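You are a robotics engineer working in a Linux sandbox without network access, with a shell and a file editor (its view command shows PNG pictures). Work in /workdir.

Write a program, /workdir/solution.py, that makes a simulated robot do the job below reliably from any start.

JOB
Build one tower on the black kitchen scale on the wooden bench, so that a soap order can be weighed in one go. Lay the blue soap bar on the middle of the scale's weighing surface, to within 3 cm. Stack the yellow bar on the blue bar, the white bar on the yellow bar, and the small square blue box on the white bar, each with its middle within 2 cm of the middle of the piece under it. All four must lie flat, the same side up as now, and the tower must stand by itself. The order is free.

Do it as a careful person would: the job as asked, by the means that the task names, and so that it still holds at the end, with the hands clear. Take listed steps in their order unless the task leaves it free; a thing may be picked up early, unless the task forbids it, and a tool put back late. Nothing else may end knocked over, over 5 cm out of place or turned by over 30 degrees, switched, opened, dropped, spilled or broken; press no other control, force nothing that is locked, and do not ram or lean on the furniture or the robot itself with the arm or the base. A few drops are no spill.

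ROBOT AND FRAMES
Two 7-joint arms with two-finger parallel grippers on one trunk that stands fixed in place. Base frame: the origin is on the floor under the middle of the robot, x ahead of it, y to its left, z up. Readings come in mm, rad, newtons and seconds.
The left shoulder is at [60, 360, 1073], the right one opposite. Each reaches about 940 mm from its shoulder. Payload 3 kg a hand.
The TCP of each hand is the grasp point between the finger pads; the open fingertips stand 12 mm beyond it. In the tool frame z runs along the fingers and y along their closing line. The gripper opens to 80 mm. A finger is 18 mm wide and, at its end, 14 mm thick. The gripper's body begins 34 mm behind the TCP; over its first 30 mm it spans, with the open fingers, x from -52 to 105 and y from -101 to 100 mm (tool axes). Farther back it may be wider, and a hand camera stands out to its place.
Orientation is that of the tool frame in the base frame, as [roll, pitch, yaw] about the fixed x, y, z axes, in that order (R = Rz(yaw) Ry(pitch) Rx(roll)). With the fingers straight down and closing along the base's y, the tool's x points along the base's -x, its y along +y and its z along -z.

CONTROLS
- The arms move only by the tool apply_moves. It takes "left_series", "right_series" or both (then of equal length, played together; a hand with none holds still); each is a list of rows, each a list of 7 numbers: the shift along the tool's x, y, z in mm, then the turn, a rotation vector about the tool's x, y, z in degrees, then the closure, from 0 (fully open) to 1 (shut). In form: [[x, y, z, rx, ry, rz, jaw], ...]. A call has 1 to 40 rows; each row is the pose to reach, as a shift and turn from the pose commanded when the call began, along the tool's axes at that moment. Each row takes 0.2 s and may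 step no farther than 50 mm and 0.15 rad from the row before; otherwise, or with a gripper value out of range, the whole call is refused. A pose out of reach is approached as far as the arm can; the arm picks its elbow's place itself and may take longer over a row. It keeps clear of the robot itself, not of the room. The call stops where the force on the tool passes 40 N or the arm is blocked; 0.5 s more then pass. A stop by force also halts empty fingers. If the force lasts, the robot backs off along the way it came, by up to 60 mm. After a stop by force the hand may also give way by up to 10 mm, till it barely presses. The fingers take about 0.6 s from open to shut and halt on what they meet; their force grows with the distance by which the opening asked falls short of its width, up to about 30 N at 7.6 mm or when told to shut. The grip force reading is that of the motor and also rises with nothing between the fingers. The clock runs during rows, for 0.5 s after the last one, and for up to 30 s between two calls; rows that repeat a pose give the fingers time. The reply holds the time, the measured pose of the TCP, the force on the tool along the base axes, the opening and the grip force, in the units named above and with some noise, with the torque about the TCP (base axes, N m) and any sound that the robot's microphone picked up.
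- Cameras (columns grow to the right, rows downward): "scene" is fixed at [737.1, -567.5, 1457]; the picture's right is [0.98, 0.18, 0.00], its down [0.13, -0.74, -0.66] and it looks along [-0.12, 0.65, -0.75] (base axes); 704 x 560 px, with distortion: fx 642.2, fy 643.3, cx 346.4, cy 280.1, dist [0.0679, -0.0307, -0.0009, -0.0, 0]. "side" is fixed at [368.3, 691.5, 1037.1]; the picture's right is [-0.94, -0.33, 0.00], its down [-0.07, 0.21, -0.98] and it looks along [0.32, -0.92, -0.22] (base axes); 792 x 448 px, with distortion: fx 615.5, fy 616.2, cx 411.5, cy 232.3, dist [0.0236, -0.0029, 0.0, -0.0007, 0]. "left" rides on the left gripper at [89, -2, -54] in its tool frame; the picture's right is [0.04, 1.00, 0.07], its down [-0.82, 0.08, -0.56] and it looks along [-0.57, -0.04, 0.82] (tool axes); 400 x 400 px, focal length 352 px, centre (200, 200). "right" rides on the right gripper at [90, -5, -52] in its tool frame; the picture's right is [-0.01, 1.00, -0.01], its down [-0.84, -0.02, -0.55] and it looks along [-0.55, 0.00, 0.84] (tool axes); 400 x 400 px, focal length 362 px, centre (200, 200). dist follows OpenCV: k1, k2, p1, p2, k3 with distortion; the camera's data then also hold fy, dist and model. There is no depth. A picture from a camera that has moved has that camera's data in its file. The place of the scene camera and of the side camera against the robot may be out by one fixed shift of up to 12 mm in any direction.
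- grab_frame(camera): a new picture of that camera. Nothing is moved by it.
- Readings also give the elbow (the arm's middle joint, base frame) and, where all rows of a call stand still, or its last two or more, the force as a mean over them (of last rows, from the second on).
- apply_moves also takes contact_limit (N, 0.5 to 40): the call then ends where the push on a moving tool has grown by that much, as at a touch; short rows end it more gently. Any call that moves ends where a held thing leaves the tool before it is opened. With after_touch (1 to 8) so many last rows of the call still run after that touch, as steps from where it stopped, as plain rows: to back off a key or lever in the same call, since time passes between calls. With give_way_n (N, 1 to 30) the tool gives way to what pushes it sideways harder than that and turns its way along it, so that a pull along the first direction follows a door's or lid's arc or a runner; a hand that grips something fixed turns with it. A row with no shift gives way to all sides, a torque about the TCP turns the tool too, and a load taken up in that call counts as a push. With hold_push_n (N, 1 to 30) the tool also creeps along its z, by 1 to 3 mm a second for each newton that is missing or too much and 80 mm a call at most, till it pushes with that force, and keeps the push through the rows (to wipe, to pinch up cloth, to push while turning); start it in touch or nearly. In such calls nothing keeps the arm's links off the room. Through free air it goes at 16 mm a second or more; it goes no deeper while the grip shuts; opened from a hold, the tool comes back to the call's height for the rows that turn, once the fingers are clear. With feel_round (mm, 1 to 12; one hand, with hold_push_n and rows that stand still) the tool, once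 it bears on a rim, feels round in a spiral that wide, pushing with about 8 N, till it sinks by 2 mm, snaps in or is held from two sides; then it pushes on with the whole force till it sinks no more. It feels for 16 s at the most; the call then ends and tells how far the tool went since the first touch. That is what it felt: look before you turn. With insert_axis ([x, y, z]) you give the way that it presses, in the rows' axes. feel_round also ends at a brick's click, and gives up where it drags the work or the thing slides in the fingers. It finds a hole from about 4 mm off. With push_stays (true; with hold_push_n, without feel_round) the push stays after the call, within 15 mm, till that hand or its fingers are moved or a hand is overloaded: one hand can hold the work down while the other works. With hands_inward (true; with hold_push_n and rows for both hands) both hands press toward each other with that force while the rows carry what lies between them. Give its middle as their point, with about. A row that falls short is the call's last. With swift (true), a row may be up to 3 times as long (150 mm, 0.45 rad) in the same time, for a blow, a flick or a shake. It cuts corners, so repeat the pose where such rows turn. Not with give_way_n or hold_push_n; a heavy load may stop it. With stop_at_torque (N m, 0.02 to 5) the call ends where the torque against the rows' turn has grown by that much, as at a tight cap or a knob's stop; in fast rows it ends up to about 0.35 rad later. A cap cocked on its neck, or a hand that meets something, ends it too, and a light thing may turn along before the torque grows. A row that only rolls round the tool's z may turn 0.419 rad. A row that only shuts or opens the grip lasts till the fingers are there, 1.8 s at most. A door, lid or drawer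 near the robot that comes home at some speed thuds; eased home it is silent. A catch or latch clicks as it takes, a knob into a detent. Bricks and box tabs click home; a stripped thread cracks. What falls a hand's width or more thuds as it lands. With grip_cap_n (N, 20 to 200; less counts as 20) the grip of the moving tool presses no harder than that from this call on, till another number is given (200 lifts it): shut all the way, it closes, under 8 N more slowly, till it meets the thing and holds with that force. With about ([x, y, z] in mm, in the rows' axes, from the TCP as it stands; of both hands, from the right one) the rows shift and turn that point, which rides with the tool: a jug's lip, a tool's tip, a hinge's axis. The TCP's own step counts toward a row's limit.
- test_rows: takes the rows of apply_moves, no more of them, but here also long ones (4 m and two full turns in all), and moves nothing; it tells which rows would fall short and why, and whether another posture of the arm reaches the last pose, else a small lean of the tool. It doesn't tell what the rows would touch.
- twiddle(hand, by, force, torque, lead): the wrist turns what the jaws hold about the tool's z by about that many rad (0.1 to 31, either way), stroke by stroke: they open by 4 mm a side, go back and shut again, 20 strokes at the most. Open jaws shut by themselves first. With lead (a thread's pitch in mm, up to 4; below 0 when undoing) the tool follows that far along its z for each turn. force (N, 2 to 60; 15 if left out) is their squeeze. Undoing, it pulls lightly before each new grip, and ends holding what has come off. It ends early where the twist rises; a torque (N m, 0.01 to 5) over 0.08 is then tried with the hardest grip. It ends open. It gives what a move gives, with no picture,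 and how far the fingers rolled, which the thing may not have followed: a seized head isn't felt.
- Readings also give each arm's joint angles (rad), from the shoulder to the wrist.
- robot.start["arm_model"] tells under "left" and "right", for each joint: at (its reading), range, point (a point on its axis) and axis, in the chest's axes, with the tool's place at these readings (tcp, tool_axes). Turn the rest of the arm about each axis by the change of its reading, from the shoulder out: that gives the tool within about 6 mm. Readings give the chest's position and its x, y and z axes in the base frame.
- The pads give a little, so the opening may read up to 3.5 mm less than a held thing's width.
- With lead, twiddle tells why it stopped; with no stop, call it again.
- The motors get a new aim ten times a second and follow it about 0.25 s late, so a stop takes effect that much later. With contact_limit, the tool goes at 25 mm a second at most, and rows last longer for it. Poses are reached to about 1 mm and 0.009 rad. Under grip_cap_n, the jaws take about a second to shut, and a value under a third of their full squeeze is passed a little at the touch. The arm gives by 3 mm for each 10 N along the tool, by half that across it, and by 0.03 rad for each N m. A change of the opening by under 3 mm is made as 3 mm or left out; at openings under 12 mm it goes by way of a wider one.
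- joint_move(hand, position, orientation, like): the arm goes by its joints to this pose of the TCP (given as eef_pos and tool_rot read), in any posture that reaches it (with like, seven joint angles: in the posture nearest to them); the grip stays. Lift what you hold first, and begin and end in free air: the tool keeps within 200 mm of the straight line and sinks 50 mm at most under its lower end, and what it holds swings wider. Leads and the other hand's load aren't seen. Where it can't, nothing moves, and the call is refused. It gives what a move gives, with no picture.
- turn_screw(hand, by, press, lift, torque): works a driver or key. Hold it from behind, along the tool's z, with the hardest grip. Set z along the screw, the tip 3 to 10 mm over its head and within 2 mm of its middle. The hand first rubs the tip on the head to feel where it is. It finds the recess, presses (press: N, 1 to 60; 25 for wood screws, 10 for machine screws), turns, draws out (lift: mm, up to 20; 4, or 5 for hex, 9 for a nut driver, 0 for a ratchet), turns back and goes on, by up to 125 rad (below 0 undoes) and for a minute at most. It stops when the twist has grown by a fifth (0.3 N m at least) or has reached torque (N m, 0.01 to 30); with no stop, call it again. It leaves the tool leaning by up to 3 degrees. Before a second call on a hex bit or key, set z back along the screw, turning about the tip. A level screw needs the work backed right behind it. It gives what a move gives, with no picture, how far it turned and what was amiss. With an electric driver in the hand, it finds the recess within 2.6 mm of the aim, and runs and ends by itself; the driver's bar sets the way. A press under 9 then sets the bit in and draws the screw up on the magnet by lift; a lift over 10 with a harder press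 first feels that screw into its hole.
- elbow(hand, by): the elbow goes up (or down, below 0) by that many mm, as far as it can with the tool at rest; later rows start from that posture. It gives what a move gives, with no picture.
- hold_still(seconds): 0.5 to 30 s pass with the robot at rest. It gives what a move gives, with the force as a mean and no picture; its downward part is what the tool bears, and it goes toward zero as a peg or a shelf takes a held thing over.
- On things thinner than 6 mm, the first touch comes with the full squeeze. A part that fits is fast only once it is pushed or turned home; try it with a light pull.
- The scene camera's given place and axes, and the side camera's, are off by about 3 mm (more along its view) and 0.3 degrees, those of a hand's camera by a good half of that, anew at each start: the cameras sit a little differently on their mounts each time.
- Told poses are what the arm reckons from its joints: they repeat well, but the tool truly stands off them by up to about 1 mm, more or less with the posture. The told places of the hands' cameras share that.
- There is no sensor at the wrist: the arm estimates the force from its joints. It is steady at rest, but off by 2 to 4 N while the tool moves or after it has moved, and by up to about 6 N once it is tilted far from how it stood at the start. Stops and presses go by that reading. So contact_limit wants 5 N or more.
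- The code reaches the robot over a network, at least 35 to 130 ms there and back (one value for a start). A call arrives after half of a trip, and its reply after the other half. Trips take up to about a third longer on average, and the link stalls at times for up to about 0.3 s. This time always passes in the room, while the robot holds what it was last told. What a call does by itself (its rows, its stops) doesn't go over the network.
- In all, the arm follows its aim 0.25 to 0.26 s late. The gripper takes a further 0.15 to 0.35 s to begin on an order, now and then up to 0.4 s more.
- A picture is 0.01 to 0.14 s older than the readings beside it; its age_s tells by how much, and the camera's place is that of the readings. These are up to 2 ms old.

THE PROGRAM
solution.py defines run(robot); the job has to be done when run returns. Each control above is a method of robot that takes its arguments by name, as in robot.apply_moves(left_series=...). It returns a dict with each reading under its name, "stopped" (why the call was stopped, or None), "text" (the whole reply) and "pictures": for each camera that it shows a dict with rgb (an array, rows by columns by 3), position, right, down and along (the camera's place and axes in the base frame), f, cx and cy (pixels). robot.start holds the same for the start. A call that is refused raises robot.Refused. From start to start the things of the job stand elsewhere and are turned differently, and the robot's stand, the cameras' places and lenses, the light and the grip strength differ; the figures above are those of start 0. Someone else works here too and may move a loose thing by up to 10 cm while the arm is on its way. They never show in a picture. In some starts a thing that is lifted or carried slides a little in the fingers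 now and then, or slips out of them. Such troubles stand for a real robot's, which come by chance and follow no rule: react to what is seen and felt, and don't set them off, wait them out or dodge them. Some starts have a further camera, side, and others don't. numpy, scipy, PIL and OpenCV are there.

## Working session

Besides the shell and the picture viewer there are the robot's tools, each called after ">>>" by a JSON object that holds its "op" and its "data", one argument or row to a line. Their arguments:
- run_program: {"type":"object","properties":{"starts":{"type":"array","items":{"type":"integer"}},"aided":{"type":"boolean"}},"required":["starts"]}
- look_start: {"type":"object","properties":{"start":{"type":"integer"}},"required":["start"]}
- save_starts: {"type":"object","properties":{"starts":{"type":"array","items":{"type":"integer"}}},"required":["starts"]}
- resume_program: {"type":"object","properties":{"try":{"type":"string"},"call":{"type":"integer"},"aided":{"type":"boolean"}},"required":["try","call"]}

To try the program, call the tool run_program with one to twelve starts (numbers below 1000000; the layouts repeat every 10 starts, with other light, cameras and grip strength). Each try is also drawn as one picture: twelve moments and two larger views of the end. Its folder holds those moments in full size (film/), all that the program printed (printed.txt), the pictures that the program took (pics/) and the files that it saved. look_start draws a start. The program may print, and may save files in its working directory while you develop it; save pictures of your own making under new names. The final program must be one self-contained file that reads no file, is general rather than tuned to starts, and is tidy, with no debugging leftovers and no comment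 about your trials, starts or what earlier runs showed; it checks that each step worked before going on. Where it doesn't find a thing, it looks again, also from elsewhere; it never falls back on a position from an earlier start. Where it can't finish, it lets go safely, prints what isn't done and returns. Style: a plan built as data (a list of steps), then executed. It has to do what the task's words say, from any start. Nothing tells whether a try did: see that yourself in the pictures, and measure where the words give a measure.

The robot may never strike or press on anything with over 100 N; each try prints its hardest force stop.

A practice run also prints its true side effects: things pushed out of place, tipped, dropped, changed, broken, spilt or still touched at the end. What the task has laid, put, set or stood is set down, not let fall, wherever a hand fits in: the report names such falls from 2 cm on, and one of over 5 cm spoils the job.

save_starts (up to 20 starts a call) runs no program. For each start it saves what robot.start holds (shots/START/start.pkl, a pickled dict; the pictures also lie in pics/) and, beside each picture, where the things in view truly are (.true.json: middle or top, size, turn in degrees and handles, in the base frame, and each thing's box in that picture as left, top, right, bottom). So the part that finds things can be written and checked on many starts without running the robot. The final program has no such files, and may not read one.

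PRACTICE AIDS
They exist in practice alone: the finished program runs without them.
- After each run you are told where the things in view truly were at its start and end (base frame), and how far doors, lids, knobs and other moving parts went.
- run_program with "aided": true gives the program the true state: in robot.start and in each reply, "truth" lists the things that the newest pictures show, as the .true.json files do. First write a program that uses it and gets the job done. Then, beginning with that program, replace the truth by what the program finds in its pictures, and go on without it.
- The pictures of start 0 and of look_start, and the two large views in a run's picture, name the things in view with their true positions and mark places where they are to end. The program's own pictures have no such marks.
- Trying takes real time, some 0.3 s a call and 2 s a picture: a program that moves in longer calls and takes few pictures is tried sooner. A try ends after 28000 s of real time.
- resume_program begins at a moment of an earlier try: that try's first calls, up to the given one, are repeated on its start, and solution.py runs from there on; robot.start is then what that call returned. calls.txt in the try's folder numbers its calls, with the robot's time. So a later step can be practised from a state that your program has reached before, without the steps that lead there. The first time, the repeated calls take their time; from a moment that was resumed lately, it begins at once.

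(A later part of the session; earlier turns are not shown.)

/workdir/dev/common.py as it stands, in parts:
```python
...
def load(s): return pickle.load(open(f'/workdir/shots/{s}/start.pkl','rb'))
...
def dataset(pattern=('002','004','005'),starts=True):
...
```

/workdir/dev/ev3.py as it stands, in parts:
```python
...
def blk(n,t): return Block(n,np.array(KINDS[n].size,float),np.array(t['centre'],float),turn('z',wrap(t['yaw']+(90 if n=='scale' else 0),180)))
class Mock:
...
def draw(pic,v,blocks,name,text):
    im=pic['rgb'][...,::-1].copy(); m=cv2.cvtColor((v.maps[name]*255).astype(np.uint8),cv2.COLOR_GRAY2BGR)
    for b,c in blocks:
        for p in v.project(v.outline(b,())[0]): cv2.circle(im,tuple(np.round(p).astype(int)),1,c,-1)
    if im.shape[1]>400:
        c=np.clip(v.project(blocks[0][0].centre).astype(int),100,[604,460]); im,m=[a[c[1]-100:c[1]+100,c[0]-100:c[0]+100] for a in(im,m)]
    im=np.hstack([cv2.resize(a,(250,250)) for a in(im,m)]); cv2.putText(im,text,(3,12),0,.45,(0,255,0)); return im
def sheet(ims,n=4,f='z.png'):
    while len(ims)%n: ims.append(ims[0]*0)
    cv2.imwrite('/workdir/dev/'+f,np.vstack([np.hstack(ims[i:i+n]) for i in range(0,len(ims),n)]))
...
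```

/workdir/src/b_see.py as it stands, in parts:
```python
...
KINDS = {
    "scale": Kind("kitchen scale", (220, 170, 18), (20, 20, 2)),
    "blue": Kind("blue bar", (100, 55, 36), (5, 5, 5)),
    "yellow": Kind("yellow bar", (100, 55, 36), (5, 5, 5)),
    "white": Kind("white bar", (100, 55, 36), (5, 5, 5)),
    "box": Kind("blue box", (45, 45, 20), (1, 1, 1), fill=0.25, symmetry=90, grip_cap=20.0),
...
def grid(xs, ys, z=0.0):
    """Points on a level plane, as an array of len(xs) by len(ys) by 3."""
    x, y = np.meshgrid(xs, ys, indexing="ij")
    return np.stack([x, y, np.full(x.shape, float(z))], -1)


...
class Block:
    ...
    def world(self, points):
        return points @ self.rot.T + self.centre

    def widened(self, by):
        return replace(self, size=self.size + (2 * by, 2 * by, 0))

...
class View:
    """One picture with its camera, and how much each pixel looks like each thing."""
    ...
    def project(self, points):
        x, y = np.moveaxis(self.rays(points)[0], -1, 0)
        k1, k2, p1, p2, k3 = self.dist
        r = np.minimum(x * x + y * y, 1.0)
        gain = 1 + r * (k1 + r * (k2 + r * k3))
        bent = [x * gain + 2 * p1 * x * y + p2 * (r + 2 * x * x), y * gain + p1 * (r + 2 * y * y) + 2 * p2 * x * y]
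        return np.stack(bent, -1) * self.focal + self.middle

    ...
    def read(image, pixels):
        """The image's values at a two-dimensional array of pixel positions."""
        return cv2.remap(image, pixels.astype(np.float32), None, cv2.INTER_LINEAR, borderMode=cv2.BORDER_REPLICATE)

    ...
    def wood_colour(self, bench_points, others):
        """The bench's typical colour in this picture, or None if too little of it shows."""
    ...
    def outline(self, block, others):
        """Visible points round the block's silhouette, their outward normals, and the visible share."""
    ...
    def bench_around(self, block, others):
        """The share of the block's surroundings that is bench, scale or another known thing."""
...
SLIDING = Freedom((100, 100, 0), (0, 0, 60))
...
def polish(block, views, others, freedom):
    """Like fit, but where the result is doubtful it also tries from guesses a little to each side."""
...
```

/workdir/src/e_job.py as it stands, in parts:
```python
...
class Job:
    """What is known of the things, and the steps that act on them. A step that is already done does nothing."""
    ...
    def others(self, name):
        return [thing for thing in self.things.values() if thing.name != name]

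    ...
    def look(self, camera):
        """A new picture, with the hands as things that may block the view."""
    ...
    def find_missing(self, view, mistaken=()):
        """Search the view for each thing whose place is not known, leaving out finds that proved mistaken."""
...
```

```bash
cd /workdir; cat src/e_job.py; cat dev/footer.py; ls dev runs
```

```text
# ---------------------------------------------------------------------------- the job

# The space in front of the robot that is searched until the bench has been found.
WORK_AREA = Block("bench", np.array([600.0, 900.0, 20.0]), np.array([780.0, 0.0, 740.0]), np.eye(3))
# The weighing surface leaves out the display, so its middle lies off the scale's by this share of the length.
PAN_OFFSET = 0.082


class Job:
    """What is known of the things, and the steps that act on them. A step that is already done does nothing."""

    def __init__(self, robot):
        self.robot, self.body = robot, Body(robot)
        self.things, self.bench = {}, WORK_AREA
        self.wood, self.scene_shift = {}, np.zeros(3)
        self.measured = False
        self.failures, self.mistaken = Counter(), []

    # -------------------------------------------------- what is known

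    def others(self, name):
        return [thing for thing in self.things.values() if thing.name != name]

    def middle(self, name):
        """The point on a thing's top where the next piece belongs."""
        thing = self.things[name]
        return thing.world(thing.size * (PAN_OFFSET if name == "scale" else 0, 0, 0.5))

    def offset(self, name, base):
        """How far the piece is from the middle of its base; infinite unless it lies flat on it."""
        if name not in self.things or base not in self.things:
            return np.inf
        piece, middle = self.things[name], self.middle(base)
        flat = piece.tilt < 4 and abs(piece.foot - middle[2]) < 4
        return float(np.linalg.norm((piece.centre - middle)[:2])) if flat else np.inf

    def lying_on(self, name):
        """The pieces that rest on or lean against the thing's top, highest first."""
        thing = self.things[name]
        above = [other for other in self.others(name)
                 if other.top > thing.top + 5 and thing.covers(other.centre, other.size[1] / 2 - 5)]
        return sorted(above, key=lambda other: -other.top)

    def tallest(self, name=None):
        return max(block.top for block in (self.bench, *self.others(name)))

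    def obstacles(self, name, grip):
        """What the hand has to keep clear of: other things, the bench, what stands behind it and the other hand."""
        wall = replace(self.bench, size=np.array([400.0, 2000, 2000]),
                       centre=self.bench.world(np.array([self.bench.size[0] / 2 + 200, 0, 0])))
        parked = self.body.arms[HANDS[1 - HANDS.index(grip.hand)]].ready
        other_hand = parked.outside(Block("hand", np.array([200.0, 230, 300]), np.array([35.0, 0, -130]), np.eye(3)))
        return [self.bench, wall, other_hand, *(thing.widened(grip.room) for thing in self.others(name))]

    # -------------------------------------------------- looking

    def look(self, camera):
        """A new picture, with the hands as things that may block the view."""
        picture = self.robot.grab_frame(camera=camera)["pictures"][camera]
        if camera in HANDS:
            pose, reach = self.body.pose(camera), self.body.gap(camera) / 2 + 14
            fingers = [Block("hand", np.array([24.0, 32, 52]), np.array([0, y, -11]), np.eye(3)) for y in (-reach, reach)]
            view = View(picture, map(pose.outside, fingers))
        else:
            view = View(picture, [self.body.pose(hand).outside(part.widened(4))
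                                  for hand in HANDS for part in hand_parts(self.body.gap(hand))])
            view.eye += self.scene_shift
        middle = self.things["scale"].centre if "scale" in self.things else self.bench.centre
        points = grid(middle[0] + np.arange(-170, 171, 8), middle[1] + np.arange(-330, 331, 8), self.bench.top)
        wood = view.wood_colour(points, [thing.widened(5) for thing in self.things.values()])
        if wood is not None:
            self.wood[camera] = wood
        if not self.wood:
            raise Setback("the bench was not found")
        return view.classify(self.wood.get(camera, next(iter(self.wood.values()))), list(self.things.values()))

    def confirm(self, view):
        """Keep or correct the things that the view shows or that bear an unmoved one, and forget the others."""
        steady = []
        for thing in sorted(self.things.values(), key=lambda thing: -thing.top):
            seen = recognise(thing, view, self.others(thing.name))
            if not seen and any(other.foot > thing.top - 4 and thing.covers(other.centre) for other in steady):
                seen = thing
            if seen is thing:
                steady.append(thing)
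            elif seen:
                self.things[thing.name] = seen
            else:
                del self.things[thing.name]

    def find_missing(self, view, mistaken=()):
        """Search the view for each thing whose place is not known, leaving out finds that proved mistaken."""
        if "scale" not in self.things:
            found = search("scale", view, self.others("scale"), self.bench, SLIDING if self.measured else FLOATING)
            scale, match = max(found, key=lambda f: f[1], default=(None, 0))
            if match < FAIR_MATCH:
                return
            self.things["scale"] = face_display(scale, [view], self.others("scale"))
            if not self.measured:
                self.bench = find_bench(view, scale, WORK_AREA)
        for name in [name for name in KINDS if name not in self.things]:
            others, best = self.others(name), 0.0
            for support in (self.bench, *others):
                for piece, match in search(name, view, others, support):
                    buried = any(other.covers(piece.centre) and other.top > piece.foot + 4 for other in others)
                    wrong = any(other.name == name and other.apart(piece) < 15 for other in mistaken)
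                    rating = match * (1.0 if support is self.bench else 0.85)
                    if match >= FOUND_MATCH and rating > best and not buried and not wrong:
                        self.things[name], best = piece, rating

    def park(self):
        for hand in HANDS:
            self.body.park(hand, self.tallest() + 60)

    def start_route(self, routes):
        """Choose the easiest of the routes and bring its arm into the posture for it; None if there is none."""
        route = easiest(routes, self.body.arms, [self.bench, *self.things.values()])
        if route:
            self.body.take_posture(route.hand, route.posture)
        return route

    def survey(self):
        """Find every thing with the scene camera, or else with the hands' cameras."""
        self.park()
        view = self.look("scene")
        self.confirm(view)
        self.find_missing(view, self.mistaken)
        middle = self.things["scale"].centre if "scale" in self.things else self.bench.centre
        for across, along in itertools.product((0, 220, -220), (-130, 40)):
            if len(self.things) == len(KINDS):
                return
            point = np.array([middle[0] + along, middle[1] + across, self.bench.top])
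            route = self.start_route(look_routes(self.body.arms, point, [270]))
            if route:
                self.body.go(route.hand, route.way[0])
                self.find_missing(self.look(route.hand))
                self.park()
        missing = [kind.label for name, kind in KINDS.items() if name not in self.things]
        if missing:
            raise Setback("not found: " + ", ".join(missing))

    def measure_scale(self):
        """Locate the scale from near by, feel for its top, and correct the scene camera by the difference."""
        if self.measured:
            return
        rough = self.things["scale"]
        route = self.start_route(look_routes(self.body.arms, self.middle("scale"), [250, 160, 0]))
        if not route:
            raise Setback("the scale is out of reach")
        hand, views = route.hand, []
        for pose in route.way[:2]:
            self.body.go(hand, pose)
            views.append(self.look(hand))
        scale, match = fit(rough, views, self.others("scale"), FLOATING, reaches=(30, 25, 18, 12, 6, 3, 3))
        if match < FAIR_MATCH:
            raise Setback("the scale is not where it was seen")
        self.things["scale"] = face_display(scale, views, self.others("scale"))

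        rot = route.way[2].rot
        tips = Pose(self.middle("scale") + (12 * abs(rot[2, 2]) + 9 * abs(rot[2, 0])) * UP, rot)
        self.body.go(hand, tips.shifted(25 * UP))
        if not self.body.feel(hand, tips.shifted(-25 * UP)):
            raise Setback("the scale's top was not felt")
        higher = self.body.pose(hand).at[2] - tips.at[2]
        self.park()

        felt = replace(self.things["scale"], centre=scale.centre + higher * UP)
        scale = fit(felt, views, self.others("scale"), SIZING)[0]
        self.scene_shift = scale.centre - rough.centre
        self.things = {name: replace(thing, centre=thing.centre + self.scene_shift) for name, thing in self.things.items()}
        self.things["scale"] = scale
        self.bench = replace(self.bench, centre=self.bench.centre + self.scene_shift)
        self.measured = True

    def locate(self, name, hand, within):
        """Refine the piece's place with the hand's camera; it has to be this near to where it is thought to be."""
        known, view = self.things[name], self.look(hand)
        piece, match = polish(replace(known, size=np.array(KINDS[name].size, float)), [view], self.others(name), SIZING)
        self.things[name] = piece
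        if match < FOUND_MATCH:
            del self.things[name]
            self.mistaken.append(known)
            self.find_missing(view)
        if match < FOUND_MATCH or piece.apart(known) > within:
            raise Setback(f"the {KINDS[name].label} is not where it was expected")
        return piece

    # -------------------------------------------------- handling

    def pick(self, name, grip):
        """Come down on the piece, looking at it on the way, and grip it. Returns it in the tool's frame."""
        hand, piece, label = grip.hand, self.things[name], KINDS[name].label
        self.body.set_opening(hand, grip.opening)
        for distance, within in ((HIGH_LOOK, 20), (LOW_LOOK, 8)):
            self.body.go(hand, grip.pose(piece).back(distance))
            piece = self.locate(name, hand, within)
        aim = grip.pose(piece)
        self.body.go(hand, aim.back(LOW_LOOK - 10))
        if self.body.feel(hand, aim, step=4, force=7) or not self.body.is_at(hand, aim):
            raise Setback(f"the fingers did not get round the {label}")
        self.body.set_opening(hand, 0, grip_cap_n=KINDS[name].grip_cap)
        if abs(self.body.gap(hand) - piece.size[1]) > 8:
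            self.body.set_opening(hand, grip.opening)
            raise Setback(f"the grip on the {label} failed")
        return aim.inside(piece)

    def set_down(self, hand, held, goal, opening):
        """Lower the held piece till it bears on what is under the goal, and let go. Returns where it lies."""
        rot = goal.rot @ held.rot.T
        put = Pose(goal.centre - rot @ held.centre, rot)
        self.body.go(hand, put.at_height(self.body.pose(hand).at[2]))
        touched = self.body.feel(hand, put.shifted(7 * UP), step=3) or self.body.feel(hand, put.shifted(-12 * UP))
        if not self.body.holds(hand):
            raise Setback("the piece slipped out of the fingers")
        if not touched:
            raise Setback("nothing was felt under the piece")
        self.body.set_opening(hand, opening)
        pose = self.body.pose(hand)
        self.body.go(hand, pose.back(RETREAT), 12)
        return replace(goal, centre=goal.centre + (pose.at - put.at) * (1, 1, 0))

    def carry(self, name, places, base=None):
        """Bring the piece to the best of the places. Returns whether one hand could do that at all."""
        route = self.start_route(transfer_routes(self.body.arms, self.things[name], places, partial(self.obstacles, name),
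                                                 self.tallest(name) + CARRY_CLEARANCE, self.failures))
        if not route:
            return False
        hand, grip, over = route.hand, route.grip, route.way[3]
        self.failures[name, grip.manner] += 1
        held = self.pick(name, grip)
        origin, lifted = self.things[name], self.body.pose(hand).at_height(over.at[2])
        try:
            self.body.go(hand, lifted, 15)
            self.body.go(hand, over, 20)
            self.things[name] = self.body.pose(hand).outside(held)
            if base and recognise(self.things[base], self.look("scene"), self.others(base)) is not self.things[base]:
                raise Setback(f"the {KINDS[base].label} has been moved")
            self.things[name] = self.set_down(hand, held, route.goal, grip.opening)
        except Setback:
            del self.things[name]
            if self.body.holds(hand):
                self.put_back(hand, held, origin, lifted)
            raise
        self.failures[name, grip.manner] -= 1
        self.locate(name, hand, 15)
        return True

    def put_back(self, hand, held, origin, lifted):
        self.body.move(hand, self.body.pose(hand).at_height(lifted.at[2]), 15)
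        self.body.move(hand, lifted, 20)
        self.set_down(hand, held, origin, FULL_OPENING)

    def put_aside(self, name):
        """Lay the piece on a free spot of the bench beside the scale."""
        view, scale, places = self.look("scene"), self.things["scale"], []
        yaw = wrap(scale.yaw, 180)
        for along, across in itertools.product((-120, -70, -20), (-260, -210, -160, 160, 210, 260)):
            point = scale.centre + turn("z", yaw) @ [along, across, -scale.size[2] / 2]
            patch = point + grid(np.arange(-65, 66, 5), np.arange(-55, 56, 5)) @ turn("z", yaw).T
            if view.read(view.maps["wood"], view.project(patch)).mean() > 0.85:
                cost = (abs(point[1]) + along) / 8
                places += [(cost, point, yaw), (cost + 20, point, yaw + 180)]
        if not self.carry(name, places):
            raise Setback(f"no way was found to move the {KINDS[name].label}")
        self.survey()

    def stack(self, name, base, tolerance):
        """Lay the piece on the middle of the base, well within the tolerance."""
        if self.offset(name, base) < tolerance / 2:
            return
        for below in (name, base):
            for piece in self.lying_on(below):
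                if piece.name != name:
                    self.put_aside(piece.name)
        for relayed in (False, True):
            yaw = wrap(self.things[base].yaw, 180)
            places = [(abs(skew) / 2, self.middle(base), yaw + skew) for skew in (0, 15, -15, 30, -30, 50, -50, 180)]
            if self.carry(name, places, base):
                break
            if relayed:
                raise Setback(f"no way was found to stack the {KINDS[name].label}")
            self.put_aside(name)
        self.survey()
        if self.offset(name, base) >= tolerance / 2:
            raise Setback(f"the {KINDS[name].label} does not lie well")

    def check_tower(self, layers):
        """With the hands clear, make sure that the tower stands by itself."""
        self.body.call(self.robot.hold_still, seconds=1.0)
        self.survey()
        if any(self.offset(*layer[:2]) >= layer[2] / 2 for layer in layers):
            raise Setback("the tower has shifted")


@dataclass(frozen=True)
class Step:
    action: callable
    arguments: tuple = ()


# Each piece, what it lies on, and how far from the middle of that it may be.
LAYERS = (("blue", "scale", 30), ("yellow", "blue", 20), ("white", "yellow", 20), ("box", "white", 20))
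PLAN = [
    Step(Job.survey),
    Step(Job.measure_scale),
    *(Step(Job.stack, layer) for layer in LAYERS),
    Step(Job.check_tower, (LAYERS,)),
]
ROUNDS = 14


def run(robot):
    """Carry out the plan; after a setback go through it again, which takes stock and skips what is done."""
    job = Job(robot)
    for _ in range(ROUNDS):
        try:
            for step in PLAN:
                step.action(job, *step.arguments)
            break
        except Setback as setback:
            print(f"Setback: {setback}.")
    else:
        job.park()
    for name, base, tolerance in LAYERS:
        offset = job.offset(name, base)
        if offset < tolerance:
            print(f"The {KINDS[name].label} lies {offset:.0f} mm from its place on the {KINDS[base].label}.")
        else:
            print(f"Not done: the {KINDS[name].label} is not in its place on the {KINDS[base].label}.")


# dev only
import pickle as _pk, time as _t, traceback as _tb
_run = run
class _Proxy:
    def __init__(s, r): s._r = r; s.start = r.start; s.Refused = r.Refused; s.log = [('start', {}, r.start)]
    def __getattr__(s, n):
        def f(**k):
            try: r = getattr(s._r, n)(**k)
            except s._r.Refused as e:
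                s.log.append((n, k, str(e))); raise
            s.log.append((n, k, r)); return r
        return f
def run(robot):
    p = _Proxy(robot); t = _t.process_time()
    try: _run(p)
    except Exception: print(_tb.format_exc())
    finally:
        _pk.dump(p.log, open('log.pkl', 'wb')); print('cpu', round(_t.process_time() - t), 'calls', len(p.log))
dev:
common.py
ev1.py
ev2.py
ev3.py
ev4.py
ev5.py
footer.py
kin.py
m0.png
m1.png
o3.txt
post.py
post2.py
rect.png
rect.py
replay.py
scat.py
sheet.png
sheet.py
sol.py
stats.py
summ.py
t1.py
t2.py
t3.py
t4.py
t5.py
trace.py
z.png

runs:
002_start0
003_start1
003_start10
003_start12
003_start14
003_start2
003_start3
003_start4
003_start5
003_start6
003_start7
003_start8
003_start9
004_start1
005_start10
005_start12
005_start14
005_start18
005_start2
005_start3
005_start4
005_start5
005_start6
005_start7
005_start8
005_start9
007_start100
008_start101
008_start102
008_start103
008_start104
008_start105
008_start106
008_start107
008_start108
008_start109
008_start110
008_start111
008_start112
```

```bash
cd /workdir; cat dev/common.py dev/ev3.py dev/replay.py dev/trace.py; ls runs/008_start102 runs/008_start102/pics | head -40; ls shots | wc -l
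```

```text
import pickle, json, numpy as np, cv2
def load(s): return pickle.load(open(f'/workdir/shots/{s}/start.pkl','rb'))
def truth(s):
    T=json.load(open(f'/workdir/shots/{s}/pics/000_scene.true.json'))['things']
    bars=[t for t in T if t['name']=='laundry soap bar']
    out=dict(zip(['blue','yellow','white'],bars))
    for t in T:
        if t['name']=='laundry blue box': out['box']=t
        if t['name']=='kitchen scale': out['scale']=t
        if t['name']=='kitchen scale pan': out['pan']=t
    return out
def project(c,P):
    d=np.asarray(P,float)-c['position']
    z=d@c['along']; x=d@c['right']/z; y=d@c['down']/z
    if 'dist' in c:
        k1,k2,p1,p2,k3=c['dist']; r=x*x+y*y; g=1+r*(k1+r*(k2+r*k3))
        x,y=x*g+2*p1*x*y+p2*(r+2*x*x), y*g+p1*(r+2*y*y)+2*p2*x*y
    return np.stack([c['f']*x+c['cx'],c.get('fy',c['f'])*y+c['cy']],-1)
import glob
def corners(t,shrink=0):
    s=np.array(t['size'])/2-shrink; a=np.radians(t['yaw']); R=np.array([[np.cos(a),-np.sin(a),0],[np.sin(a),np.cos(a),0],[0,0,1]])
    return np.array([[i,j,k] for i in(-1,1) for j in(-1,1) for k in(-1,1)])*s@R.T+t['centre']
def dataset(pattern=('002','004','005'),starts=True):
    out=[]
    if starts:
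      for p in sorted(glob.glob('/workdir/shots/*'),key=lambda p:int(p.split('/')[-1])):
        s=int(p.split('/')[-1]); d=load(s); t=truth(s)
        if 'scale' not in t: t['scale']=dict(centre=[t['pan']['top'][0]-18*np.cos(np.radians(t['pan']['yaw']+90)),t['pan']['top'][1]-18*np.sin(np.radians(t['pan']['yaw']+90)),t['pan']['top'][2]-9],size=[170,220,18],yaw=t['pan']['yaw'],foot_top_z=[t['pan']['top'][2]-18,t['pan']['top'][2]])
        for c in d['pictures']: out.append(dict(run=f's{s}',tag='start',cam=c,pic=d['pictures'][c],W=t,state=d))
    for p in sorted(glob.glob('/workdir/runs/*/log.pkl')):
        if p.split('/')[-2][:3] not in pattern: continue
        for tag,c,r in pickle.load(open(p,'rb')):
            if 'all' not in r: continue
            t=r['all']
            if 'scale' not in t: t['scale']=dict(centre=[t['pan']['top'][0]-18*np.cos(np.radians(t['pan']['yaw']+90)),t['pan']['top'][1]-18*np.sin(np.radians(t['pan']['yaw']+90)),t['pan']['top'][2]-9],size=[170,220,18],yaw=t['pan']['yaw'],foot_top_z=[t['pan']['top'][2]-18,t['pan']['top'][2]])
            out.append(dict(run=p.split('/')[-2],tag=tag,cam=c,pic=r['pictures'][c],W=t,state=r['state']))
    return out
def tmask(pic,t,shrink=0):
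    m=np.zeros(pic['rgb'].shape[:2],np.uint8); C=corners(t,shrink)
    if ((C-pic['position'])@pic['along']).min()<5: return m>0
    cv2.fillConvexPoly(m,cv2.convexHull(project(pic,C).astype(np.int32)),1); return m>0
from common import *
import time,sys
from sol import *
np.set_printoptions(precision=2,suppress=True,linewidth=170)
def blk(n,t): return Block(n,np.array(KINDS[n].size,float),np.array(t['centre'],float),turn('z',wrap(t['yaw']+(90 if n=='scale' else 0),180)))
class Mock:
    class Refused(Exception): pass
    def __init__(s,start): s.start=start
    def grab_frame(s,camera): return {'pictures':{camera:s.pic}}
def draw(pic,v,blocks,name,text):
    im=pic['rgb'][...,::-1].copy(); m=cv2.cvtColor((v.maps[name]*255).astype(np.uint8),cv2.COLOR_GRAY2BGR)
    for b,c in blocks:
        for p in v.project(v.outline(b,())[0]): cv2.circle(im,tuple(np.round(p).astype(int)),1,c,-1)
    if im.shape[1]>400:
        c=np.clip(v.project(blocks[0][0].centre).astype(int),100,[604,460]); im,m=[a[c[1]-100:c[1]+100,c[0]-100:c[0]+100] for a in(im,m)]
    im=np.hstack([cv2.resize(a,(250,250)) for a in(im,m)]); cv2.putText(im,text,(3,12),0,.45,(0,255,0)); return im
def sheet(ims,n=4,f='z.png'):
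    while len(ims)%n: ims.append(ims[0]*0)
    cv2.imwrite('/workdir/dev/'+f,np.vstack([np.hstack(ims[i:i+n]) for i in range(0,len(ims),n)]))
if __name__=='__main__':
  E=[];t0=time.time()
  for d in dataset():
    if d['cam']!='scene' or d['tag'] not in('start','park'): continue
    m=Mock(load(0)); m.pic=d['pic']; j=Job(m); j.body.state=d['state']; v=j.look('scene'); j.find_missing(v)
    B={n:blk(n,d['W'][n]) for n in KINDS}
    if 'scale' not in j.things: print(d['run'],'no scale'); continue
    sh=B['scale'].centre-j.things['scale'].centre
    e=[np.linalg.norm(j.things[n].centre+sh-B[n].centre) if n in j.things else 999 for n in list(KINDS)[1:]]
    E.append([*sh,*e])
    if max(e)>9 or np.abs(sh).max()>22 or abs(wrap(j.things['scale'].yaw-B['scale'].yaw))>3: print(d['run'],sh,np.array(e),wrap(j.things['scale'].yaw-B['scale'].yaw))
  print(len(E),np.percentile(E,[0,50,90,100],axis=0),time.time()-t0)
import sys,pickle,glob,numpy as np
from ev3 import *
import sol
class End(Exception): pass
class Replay:
    class Refused(Exception): pass
    def __init__(s,start,upto=None):
        p=sorted(glob.glob(f'/workdir/runs/*_start{start}/log.pkl'))[-1]; s.L=pickle.load(open(p,'rb')); s.start=s.L[0][2]; s.i=0; s.upto=upto or len(s.L)-1
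    def __getattr__(s,n):
        def f(**k):
            if s.i>=s.upto: raise End()
            s.i+=1; m,kk,r=s.L[s.i]
            if m!=n: raise End(f'diverged at {s.i}: {m} vs {n}')
            if isinstance(r,str): raise s.Refused(r)
            return r
        return f
def replay(start,upto=None):
    r=Replay(start,upto); J=[]; init=sol.Job.__init__
    def grab(self,robot): init(self,robot); J.append(self)
    sol.Job.__init__=grab
    try: sol.run(r)
    except End as e: print('end',r.i,e)
    sol.Job.__init__=init
    return J[0],r
if __name__=='__main__':
    j,r=replay(int(sys.argv[1]),int(sys.argv[2]) if len(sys.argv)>2 else None)
    for n,t in j.things.items(): print(n,t.centre,t.size,round(t.yaw,1))
    print('bench',j.bench.centre,j.bench.size,j.bench.yaw,'far',j.bench.local(j.things['scale'].centre)[0]-j.bench.size[0]/2,'shift',j.scene_shift)
import sys,pickle,glob,numpy as np
from scipy.spatial.transform import Rotation
np.set_printoptions(precision=1,suppress=True,linewidth=200)
p=sorted(glob.glob(f'/workdir/runs/*_start{sys.argv[1]}/log.pkl'))[-1]; L=pickle.load(open(p,'rb'))
a,b=(int(sys.argv[2]),int(sys.argv[3])) if len(sys.argv)>2 else (1,len(L))
for i,(n,k,r) in enumerate(L):
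    if not a<=i<b: continue
    if isinstance(r,str): print(i,n,'REFUSED',r[:150]); continue
    if n=='grab_frame': print(i,'look',k['camera']); continue
    h=k.get('hand') or ('left' if 'left_series' in k else 'right')
    R=Rotation.from_euler('xyz',r[h+'_tool_rot']).as_matrix()
    print(i,n[:5],h[0],f"t{r['time']:.0f}",np.array(r[h+'_eef_pos']),f"h{np.degrees(np.arctan2(R[1,0],R[0,0])):.0f} l{np.degrees(np.arcsin(R[2,0])):.0f} g{r[h+'_finger_gap']:.0f} Fz{r[h+'_ft_force'][2]:.0f}",'G' if 'contact_limit' in k else '',np.array(r[h+'_joint angles']) if n=='joint_move' or len(sys.argv)>4 else '',(r['stopped'] or '')[:60])
runs/008_start102:
calls.txt
film
film.png
log.pkl
pics
printed.txt
solution.py

runs/008_start102/pics:
000_left.json
000_left.png
000_right.json
000_right.png
000_scene.json
000_scene.png
000_side.json
000_side.png
007_scene.json
007_scene.png
011_right.json
011_right.png
013_right.json
013_right.png
026_right.json
026_right.png
028_right.json
028_right.png
036_scene.json
036_scene.png
045_right.json
045_right.png
048_scene.json
048_scene.png
053_left.json
053_left.png
055_left.json
055_left.png
063_scene.json
063_scene.png
40
```

>>> {"op": "save_starts", "data": {
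  "starts": [40,41,42,43,44,45,46,47,48,49,50,51,52,53,54,55,56,57,58,59]
}}

```text
shots/40: start.pkl, pics/000_scene.true.json, pics/000_right.true.json, pics/000_left.true.json, pics/000_side.true.json
shots/41: start.pkl, pics/000_scene.true.json, pics/000_right.true.json, pics/000_left.true.json, pics/000_side.true.json
shots/42: start.pkl, pics/000_scene.true.json, pics/000_right.true.json, pics/000_left.true.json, pics/000_side.true.json
shots/43: start.pkl, pics/000_scene.true.json, pics/000_right.true.json, pics/000_left.true.json, pics/000_side.true.json
shots/44: start.pkl, pics/000_scene.true.json, pics/000_right.true.json, pics/000_left.true.json, pics/000_side.true.json
shots/45: start.pkl, pics/000_scene.true.json, pics/000_right.true.json, pics/000_left.true.json, pics/000_side.true.json
shots/46: start.pkl, pics/000_scene.true.json, pics/000_right.true.json, pics/000_left.true.json, pics/000_side.true.json
shots/47: start.pkl, pics/000_scene.true.json, pics/000_right.true.json, pics/000_left.true.json, pics/000_side.true.json
shots/48: start.pkl, pics/000_scene.true.json, pics/000_right.true.json, pics/000_left.true.json, pics/000_side.true.json
shots/49: start.pkl, pics/000_scene.true.json, pics/000_right.true.json, pics/000_left.true.json, pics/000_side.true.json
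shots/50: start.pkl, pics/000_scene.true.json, pics/000_right.true.json, pics/000_left.true.json, pics/000_side.true.json
shots/51: start.pkl, pics/000_scene.true.json, pics/000_right.true.json, pics/000_left.true.json, pics/000_side.true.json
shots/52: start.pkl, pics/000_scene.true.json, pics/000_right.true.json, pics/000_left.true.json, pics/000_side.true.json
shots/53: start.pkl, pics/000_scene.true.json, pics/000_right.true.json, pics/000_left.true.json, pics/000_side.true.json
shots/54: start.pkl, pics/000_scene.true.json, pics/000_right.true.json, pics/000_left.true.json, pics/000_side.true.json
shots/55: start.pkl, pics/000_scene.true.json, pics/000_right.true.json, pics/000_left.true.json, pics/000_side.true.json
shots/56: start.pkl, pics/000_scene.true.json, pics/000_right.true.json, pics/000_left.true.json, pics/000_side.true.json
shots/57: start.pkl, pics/000_scene.true.json, pics/000_right.true.json, pics/000_left.true.json, pics/000_side.true.json
shots/58: start.pkl, pics/000_scene.true.json, pics/000_right.true.json, pics/000_left.true.json, pics/000_side.true.json
shots/59: start.pkl, pics/000_scene.true.json, pics/000_right.true.json, pics/000_left.true.json, pics/000_side.true.json
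```

>>> {"op": "save_starts", "data": {
  "starts": [60,61,62,63,64,65,66,67,68,69,70,71,72,73,74,75,76,77,78,79]
}}

```text
shots/60: start.pkl, pics/000_scene.true.json, pics/000_right.true.json, pics/000_left.true.json, pics/000_side.true.json
shots/61: start.pkl, pics/000_scene.true.json, pics/000_right.true.json, pics/000_left.true.json, pics/000_side.true.json
shots/62: start.pkl, pics/000_scene.true.json, pics/000_right.true.json, pics/000_left.true.json, pics/000_side.true.json
shots/63: start.pkl, pics/000_scene.true.json, pics/000_right.true.json, pics/000_left.true.json, pics/000_side.true.json
shots/64: start.pkl, pics/000_scene.true.json, pics/000_right.true.json, pics/000_left.true.json, pics/000_side.true.json
shots/65: start.pkl, pics/000_scene.true.json, pics/000_right.true.json, pics/000_left.true.json, pics/000_side.true.json
shots/66: start.pkl, pics/000_scene.true.json, pics/000_right.true.json, pics/000_left.true.json, pics/000_side.true.json
shots/67: start.pkl, pics/000_scene.true.json, pics/000_right.true.json, pics/000_left.true.json, pics/000_side.true.json
shots/68: start.pkl, pics/000_scene.true.json, pics/000_right.true.json, pics/000_left.true.json, pics/000_side.true.json
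shots/69: start.pkl, pics/000_scene.true.json, pics/000_right.true.json, pics/000_left.true.json, pics/000_side.true.json
shots/70: start.pkl, pics/000_scene.true.json, pics/000_right.true.json, pics/000_left.true.json, pics/000_side.true.json
shots/71: start.pkl, pics/000_scene.true.json, pics/000_right.true.json, pics/000_left.true.json, pics/000_side.true.json
shots/72: start.pkl, pics/000_scene.true.json, pics/000_right.true.json, pics/000_left.true.json, pics/000_side.true.json
shots/73: start.pkl, pics/000_scene.true.json, pics/000_right.true.json, pics/000_left.true.json, pics/000_side.true.json
shots/74: start.pkl, pics/000_scene.true.json, pics/000_right.true.json, pics/000_left.true.json, pics/000_side.true.json
shots/75: start.pkl, pics/000_scene.true.json, pics/000_right.true.json, pics/000_left.true.json, pics/000_side.true.json
shots/76: start.pkl, pics/000_scene.true.json, pics/000_right.true.json, pics/000_left.true.json, pics/000_side.true.json
shots/77: start.pkl, pics/000_scene.true.json, pics/000_right.true.json, pics/000_left.true.json, pics/000_side.true.json
shots/78: start.pkl, pics/000_scene.true.json, pics/000_right.true.json, pics/000_left.true.json, pics/000_side.true.json
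shots/79: start.pkl, pics/000_scene.true.json, pics/000_right.true.json, pics/000_left.true.json, pics/000_side.true.json
```

>>> {"op": "save_starts", "data": {
  "starts": [80,81,82,83,84,85,86,87,88,89,90,91,92,93,94,95,96,97,98,99]
}}

```text
shots/80: start.pkl, pics/000_scene.true.json, pics/000_right.true.json, pics/000_left.true.json, pics/000_side.true.json
shots/81: start.pkl, pics/000_scene.true.json, pics/000_right.true.json, pics/000_left.true.json, pics/000_side.true.json
shots/82: start.pkl, pics/000_scene.true.json, pics/000_right.true.json, pics/000_left.true.json, pics/000_side.true.json
shots/83: start.pkl, pics/000_scene.true.json, pics/000_right.true.json, pics/000_left.true.json, pics/000_side.true.json
shots/84: start.pkl, pics/000_scene.true.json, pics/000_right.true.json, pics/000_left.true.json, pics/000_side.true.json
shots/85: start.pkl, pics/000_scene.true.json, pics/000_right.true.json, pics/000_left.true.json, pics/000_side.true.json
shots/86: start.pkl, pics/000_scene.true.json, pics/000_right.true.json, pics/000_left.true.json, pics/000_side.true.json
shots/87: start.pkl, pics/000_scene.true.json, pics/000_right.true.json, pics/000_left.true.json, pics/000_side.true.json
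shots/88: start.pkl, pics/000_scene.true.json, pics/000_right.true.json, pics/000_left.true.json, pics/000_side.true.json
shots/89: start.pkl, pics/000_scene.true.json, pics/000_right.true.json, pics/000_left.true.json, pics/000_side.true.json
shots/90: start.pkl, pics/000_scene.true.json, pics/000_right.true.json, pics/000_left.true.json, pics/000_side.true.json
shots/91: start.pkl, pics/000_scene.true.json, pics/000_right.true.json, pics/000_left.true.json, pics/000_side.true.json
shots/92: start.pkl, pics/000_scene.true.json, pics/000_right.true.json, pics/000_left.true.json, pics/000_side.true.json
shots/93: start.pkl, pics/000_scene.true.json, pics/000_right.true.json, pics/000_left.true.json, pics/000_side.true.json
shots/94: start.pkl, pics/000_scene.true.json, pics/000_right.true.json, pics/000_left.true.json, pics/000_side.true.json
shots/95: start.pkl, pics/000_scene.true.json, pics/000_right.true.json, pics/000_left.true.json, pics/000_side.true.json
shots/96: start.pkl, pics/000_scene.true.json, pics/000_right.true.json, pics/000_left.true.json, pics/000_side.true.json
shots/97: start.pkl, pics/000_scene.true.json, pics/000_right.true.json, pics/000_left.true.json, pics/000_side.true.json
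shots/98: start.pkl, pics/000_scene.true.json, pics/000_right.true.json, pics/000_left.true.json, pics/000_side.true.json
shots/99: start.pkl, pics/000_scene.true.json, pics/000_right.true.json, pics/000_left.true.json, pics/000_side.true.json
```

>>> {"op": "save_starts", "data": {
  "starts": [100,101,102,103,104,105,106,107,108,109,110,111,112]
}}

```text
shots/100: start.pkl, pics/000_scene.true.json, pics/000_right.true.json, pics/000_left.true.json, pics/000_side.true.json
shots/101: start.pkl, pics/000_scene.true.json, pics/000_right.true.json, pics/000_left.true.json, pics/000_side.true.json
shots/102: start.pkl, pics/000_scene.true.json, pics/000_right.true.json, pics/000_left.true.json, pics/000_side.true.json
shots/103: start.pkl, pics/000_scene.true.json, pics/000_right.true.json, pics/000_left.true.json, pics/000_side.true.json
shots/104: start.pkl, pics/000_scene.true.json, pics/000_right.true.json, pics/000_left.true.json, pics/000_side.true.json
shots/105: start.pkl, pics/000_scene.true.json, pics/000_right.true.json, pics/000_left.true.json, pics/000_side.true.json
shots/106: start.pkl, pics/000_scene.true.json, pics/000_right.true.json, pics/000_left.true.json, pics/000_side.true.json
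shots/107: start.pkl, pics/000_scene.true.json, pics/000_right.true.json, pics/000_left.true.json, pics/000_side.true.json
shots/108: start.pkl, pics/000_scene.true.json, pics/000_right.true.json, pics/000_left.true.json, pics/000_side.true.json
shots/109: start.pkl, pics/000_scene.true.json, pics/000_right.true.json, pics/000_left.true.json, pics/000_side.true.json
shots/110: start.pkl, pics/000_scene.true.json, pics/000_right.true.json, pics/000_left.true.json, pics/000_side.true.json
shots/111: start.pkl, pics/000_scene.true.json, pics/000_right.true.json, pics/000_left.true.json, pics/000_side.true.json
shots/112: start.pkl, pics/000_scene.true.json, pics/000_right.true.json, pics/000_left.true.json, pics/000_side.true.json
```

```bash
cd /workdir/dev; cat > col.py <<'E'
from ev3 import *
rows=[]
for d in dataset(pattern=()):
    if d['cam']!='scene': continue
    v=View(d['pic']); B={n:blk(n,d['W'][n]) for n in KINDS}
    sc=B['scale']; pts=grid(sc.centre[0]+np.arange(-170,171,8),sc.centre[1]+np.arange(-330,331,8),sc.foot)
    wood=v.wood_colour(pts,[b.widened(8) for b in B.values()])
    r=[int(d['run'][1:]),*wood]
    for n in ('white','blue','yellow'):
        b=B[n]; top=b.world(grid(np.linspace(-.25,.25,9),np.linspace(-.15,.15,5),.5)*b.size)
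        r+=list(np.median(v.read(v.colour,v.project(top)).reshape(-1,3),0))
    rows.append(r)
R=np.array(rows); np.save('col.npy',R)
w=R[:,1:4]; W=R[:,4:7]; Bl=R[:,7:10]; Y=R[:,10:13]
P=lambda n,x:print(n,np.percentile(x,[0,2,10,50,90,98,100]))
for n,c in (('wood',w),('white',W),('blue',Bl),('yellow',Y)):
    print(n); P(' g',c[:,0]); P(' b',c[:,1]); P(' l',c[:,2]); P(' dg',c[:,0]-w[:,0]); P(' db',c[:,1]-w[:,1]); P(' light',c[:,2]/w[:,2])
violet=W[:,1]-0.5*np.minimum(W[:,0],0); P('violet',violet)
for i in np.argsort(-violet)[:10]: print(R[i,:7],violet[i])
E
python3 col.py
```

```text
wood
 g [-0.53 -0.52 -0.46 -0.35 -0.27 -0.22 -0.19]
 b [-1.07 -0.85 -0.7  -0.54 -0.35 -0.3  -0.26]
 l [ 90.77  92.91 104.49 130.2  154.63 180.46 190.41]
 dg [0. 0. 0. 0. 0. 0. 0.]
 db [0. 0. 0. 0. 0. 0. 0.]
 light [1. 1. 1. 1. 1. 1. 1.]
white
 g [-0.25 -0.17 -0.13 -0.06 -0.    0.02  0.06]
 b [-0.34 -0.32 -0.25 -0.15 -0.06 -0.03  0.01]
 l [110.15 135.27 155.05 183.69 217.65 240.88 254.36]
 dg [0.15 0.18 0.23 0.29 0.37 0.41 0.45]
 db [0.13 0.15 0.22 0.38 0.57 0.71 0.93]
 light [0.85 0.97 1.18 1.47 1.69 1.88 2.01]
blue
 g [0.34 0.37 0.44 0.58 0.74 0.87 0.9 ]
 b [0.15 0.19 0.26 0.39 0.47 0.56 0.61]
 l [ 72.58  79.45  91.94 126.18 166.95 182.84 203.35]
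 dg [0.62 0.69 0.77 0.92 1.14 1.22 1.39]
 db [0.52 0.63 0.73 0.9  1.12 1.24 1.47]
 light [0.5  0.55 0.71 1.   1.29 1.44 1.69]
yellow
 g [-0.44 -0.4  -0.35 -0.24 -0.13 -0.08 -0.07]
 b [-2.68 -2.61 -2.47 -1.59 -1.08 -0.92 -0.02]
 l [ 27.32 119.24 152.56 181.29 219.16 237.81 254.68]
 dg [-0.12 -0.05  0.02  0.13  0.23  0.29  0.32]
 db [-2.17 -2.07 -1.87 -1.07 -0.53 -0.45  0.44]
 light [0.2  1.11 1.21 1.41 1.62 1.84 1.94]
violet [-0.33 -0.26 -0.22 -0.12 -0.04  0.01  0.07]
[102.    -0.5   -0.32 137.89  -0.1    0.01 170.52] 0.06579641252756119
[ 55.    -0.42  -0.34 111.35  -0.07  -0.01 179.83] 0.030005574226379395
[ 48.    -0.48  -0.78 177.97  -0.14  -0.06 233.38] 0.010256946086883545
[100.    -0.42  -0.61 129.72  -0.14  -0.06 183.69] 0.009524554014205933
[ 43.    -0.48  -0.47 139.57  -0.14  -0.07 222.01] -0.002751469612121582
[ 69.    -0.29  -0.26 178.43  -0.05  -0.03 193.21] -0.006153441965579987
[ 36.    -0.42  -0.37 150.98  -0.05  -0.04 185.83] -0.010446084663271904
[ 44.    -0.23  -0.43 163.19  -0.02  -0.03 214.94] -0.018306247889995575
[  0.    -0.34  -0.6  157.77  -0.07  -0.06 254.36] -0.02243891730904579
[ 74.    -0.4   -0.28 118.19  -0.07  -0.06 183.26] -0.0256020687520504
```

```bash
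cd /workdir/dev; time python3 ev3.py 2>&1 | tail -40
```

```text
s1 [-2.25 23.11 -9.71] [  6.18   2.33   6.37 999.  ] -0.38510467226834066
s28 [-1.59 -9.63 -9.32] [2.58 8.53 1.26 9.59] 0.9602961794078908
s33 [  3.94 -10.92 -22.33] [  3.29   6.47   3.1  999.  ] 0.6314437111161624
s46 [-4.12 -0.49  5.02] [  3.14 999.     3.99   3.66] -0.549740614020152
s47 [-1.64 -2.42 -4.13] [ 3.83  3.52  5.1  18.24] 0.5482055845612024
s49 [-0.55 -4.69 12.17] [  5.72 999.     3.44   5.82] 1.2780926116442686
s72 [  4.46  -8.67 -15.81] [ 5.23  7.94  3.35 10.81] 0.6350811100857641
s83 [-10.12 -11.19 -14.73] [ 1.81  8.32  3.29 10.62] 0.6895730801849709
s90 [  2.04   6.44 -22.46] [3.55 3.63 4.36 6.93] 1.1717973526293406
s92 [ -6.89 -16.35 -15.47] [3.83 7.75 2.49 9.43] 0.17750572513566
s97 [ -9.95  16.67 -18.63] [6.   2.54 9.35 3.85] 0.7436661470241006
s98 [  3.2  -17.63 -26.28] [ 2.18 10.27  4.26 12.01] 1.0777020640703086
s102 [-5.08  9.89  4.51] [  1.41   0.76 999.     1.25] -0.4840795565927749
s105 [-15.99 -17.16  21.  ] [999.     7.55   6.91   9.79] 0.09799717552274956
s110 [  1.2   19.76 -23.36] [8.02 2.57 9.18 0.98] 0.5053221565841852
005_start4 [ 20.95  -7.92 -24.11] [3.2  9.54 1.58 9.97] 0.22036651817086295
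005_start8 [11.38 -7.77 23.39] [ 8.97  5.14 10.12  6.39] 0.24910192452608726
126 [[-17.06 -21.5  -26.28   0.33   0.22   0.12   0.08]
 [ -0.62  -1.39  -3.54   2.92   2.58   3.49   3.03]
 [  5.78  12.09   5.64   6.01   6.94   6.9    7.23]
 [ 20.95  23.11  23.39 999.   999.   999.   999.  ]] 258.2395360469818
real	4m18.525s
user	4m17.834s
sys	0m0.836s
```

```bash
cd /workdir/dev; cat > ev6.py <<'E'
from ev3 import *
cases=[a.split(':') for a in sys.argv[1:]]
D={d['run']:d for d in dataset(pattern=()) if d['cam']=='scene'}
ims=[]
for s,n in cases:
    d=D['s'+s]; m=Mock(load(0)); m.pic=d['pic']; j=Job(m); j.body.state=d['state']; v=j.look('scene'); j.find_missing(v)
    B={k:blk(k,d['W'][k]) for k in KINDS}; sh=B['scale'].centre-j.things['scale'].centre
    t=replace(B[n],centre=B[n].centre-sh); f,mt=polish(t,[v],j.others(n),SLIDING)
    print(s,n,'true fit',round(mt,2),'share',v.outline(f,j.others(n))[2],'around',round(v.bench_around(f,j.others(n)),2),'found',j.things[n].centre if n in j.things else None,'true',t.centre)
    ims.append(draw(d['pic'],v,[(f,(0,255,0))]+([(j.things[n],(0,0,255))] if n in j.things else []),n,f'{s} {n} {mt:.2f}'))
sheet(ims,3)
E
python3 ev6.py 1:box 33:box 46:yellow 49:yellow 102:white 105:blue 47:box
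```

```text
1 box true fit 0.0 share 0.0 around 0.0 found None true [585.25 207.89 777.71]
33 box true fit 0.97 share 0.325 around 0.56 found None true [578.06 339.92 783.33]
46 yellow true fit 0.72 share 1.0 around 0.7 found None true [602.12  84.49 756.98]
49 yellow true fit 0.96 share 0.24166666666666667 around 1.0 found None true [640.55 160.69 760.83]
102 white true fit 0.14 share 1.0 around 1.0 found None true [ 876.08 -229.89  756.49]
105 blue true fit 0.67 share 0.18333333333333332 around 1.0 found None true [ 699.99 -236.84  747.  ]
47 box true fit 0.83 share 1.0 around 0.98 found [648.57 217.19 769.13] true [648.64 235.42 769.13]
```

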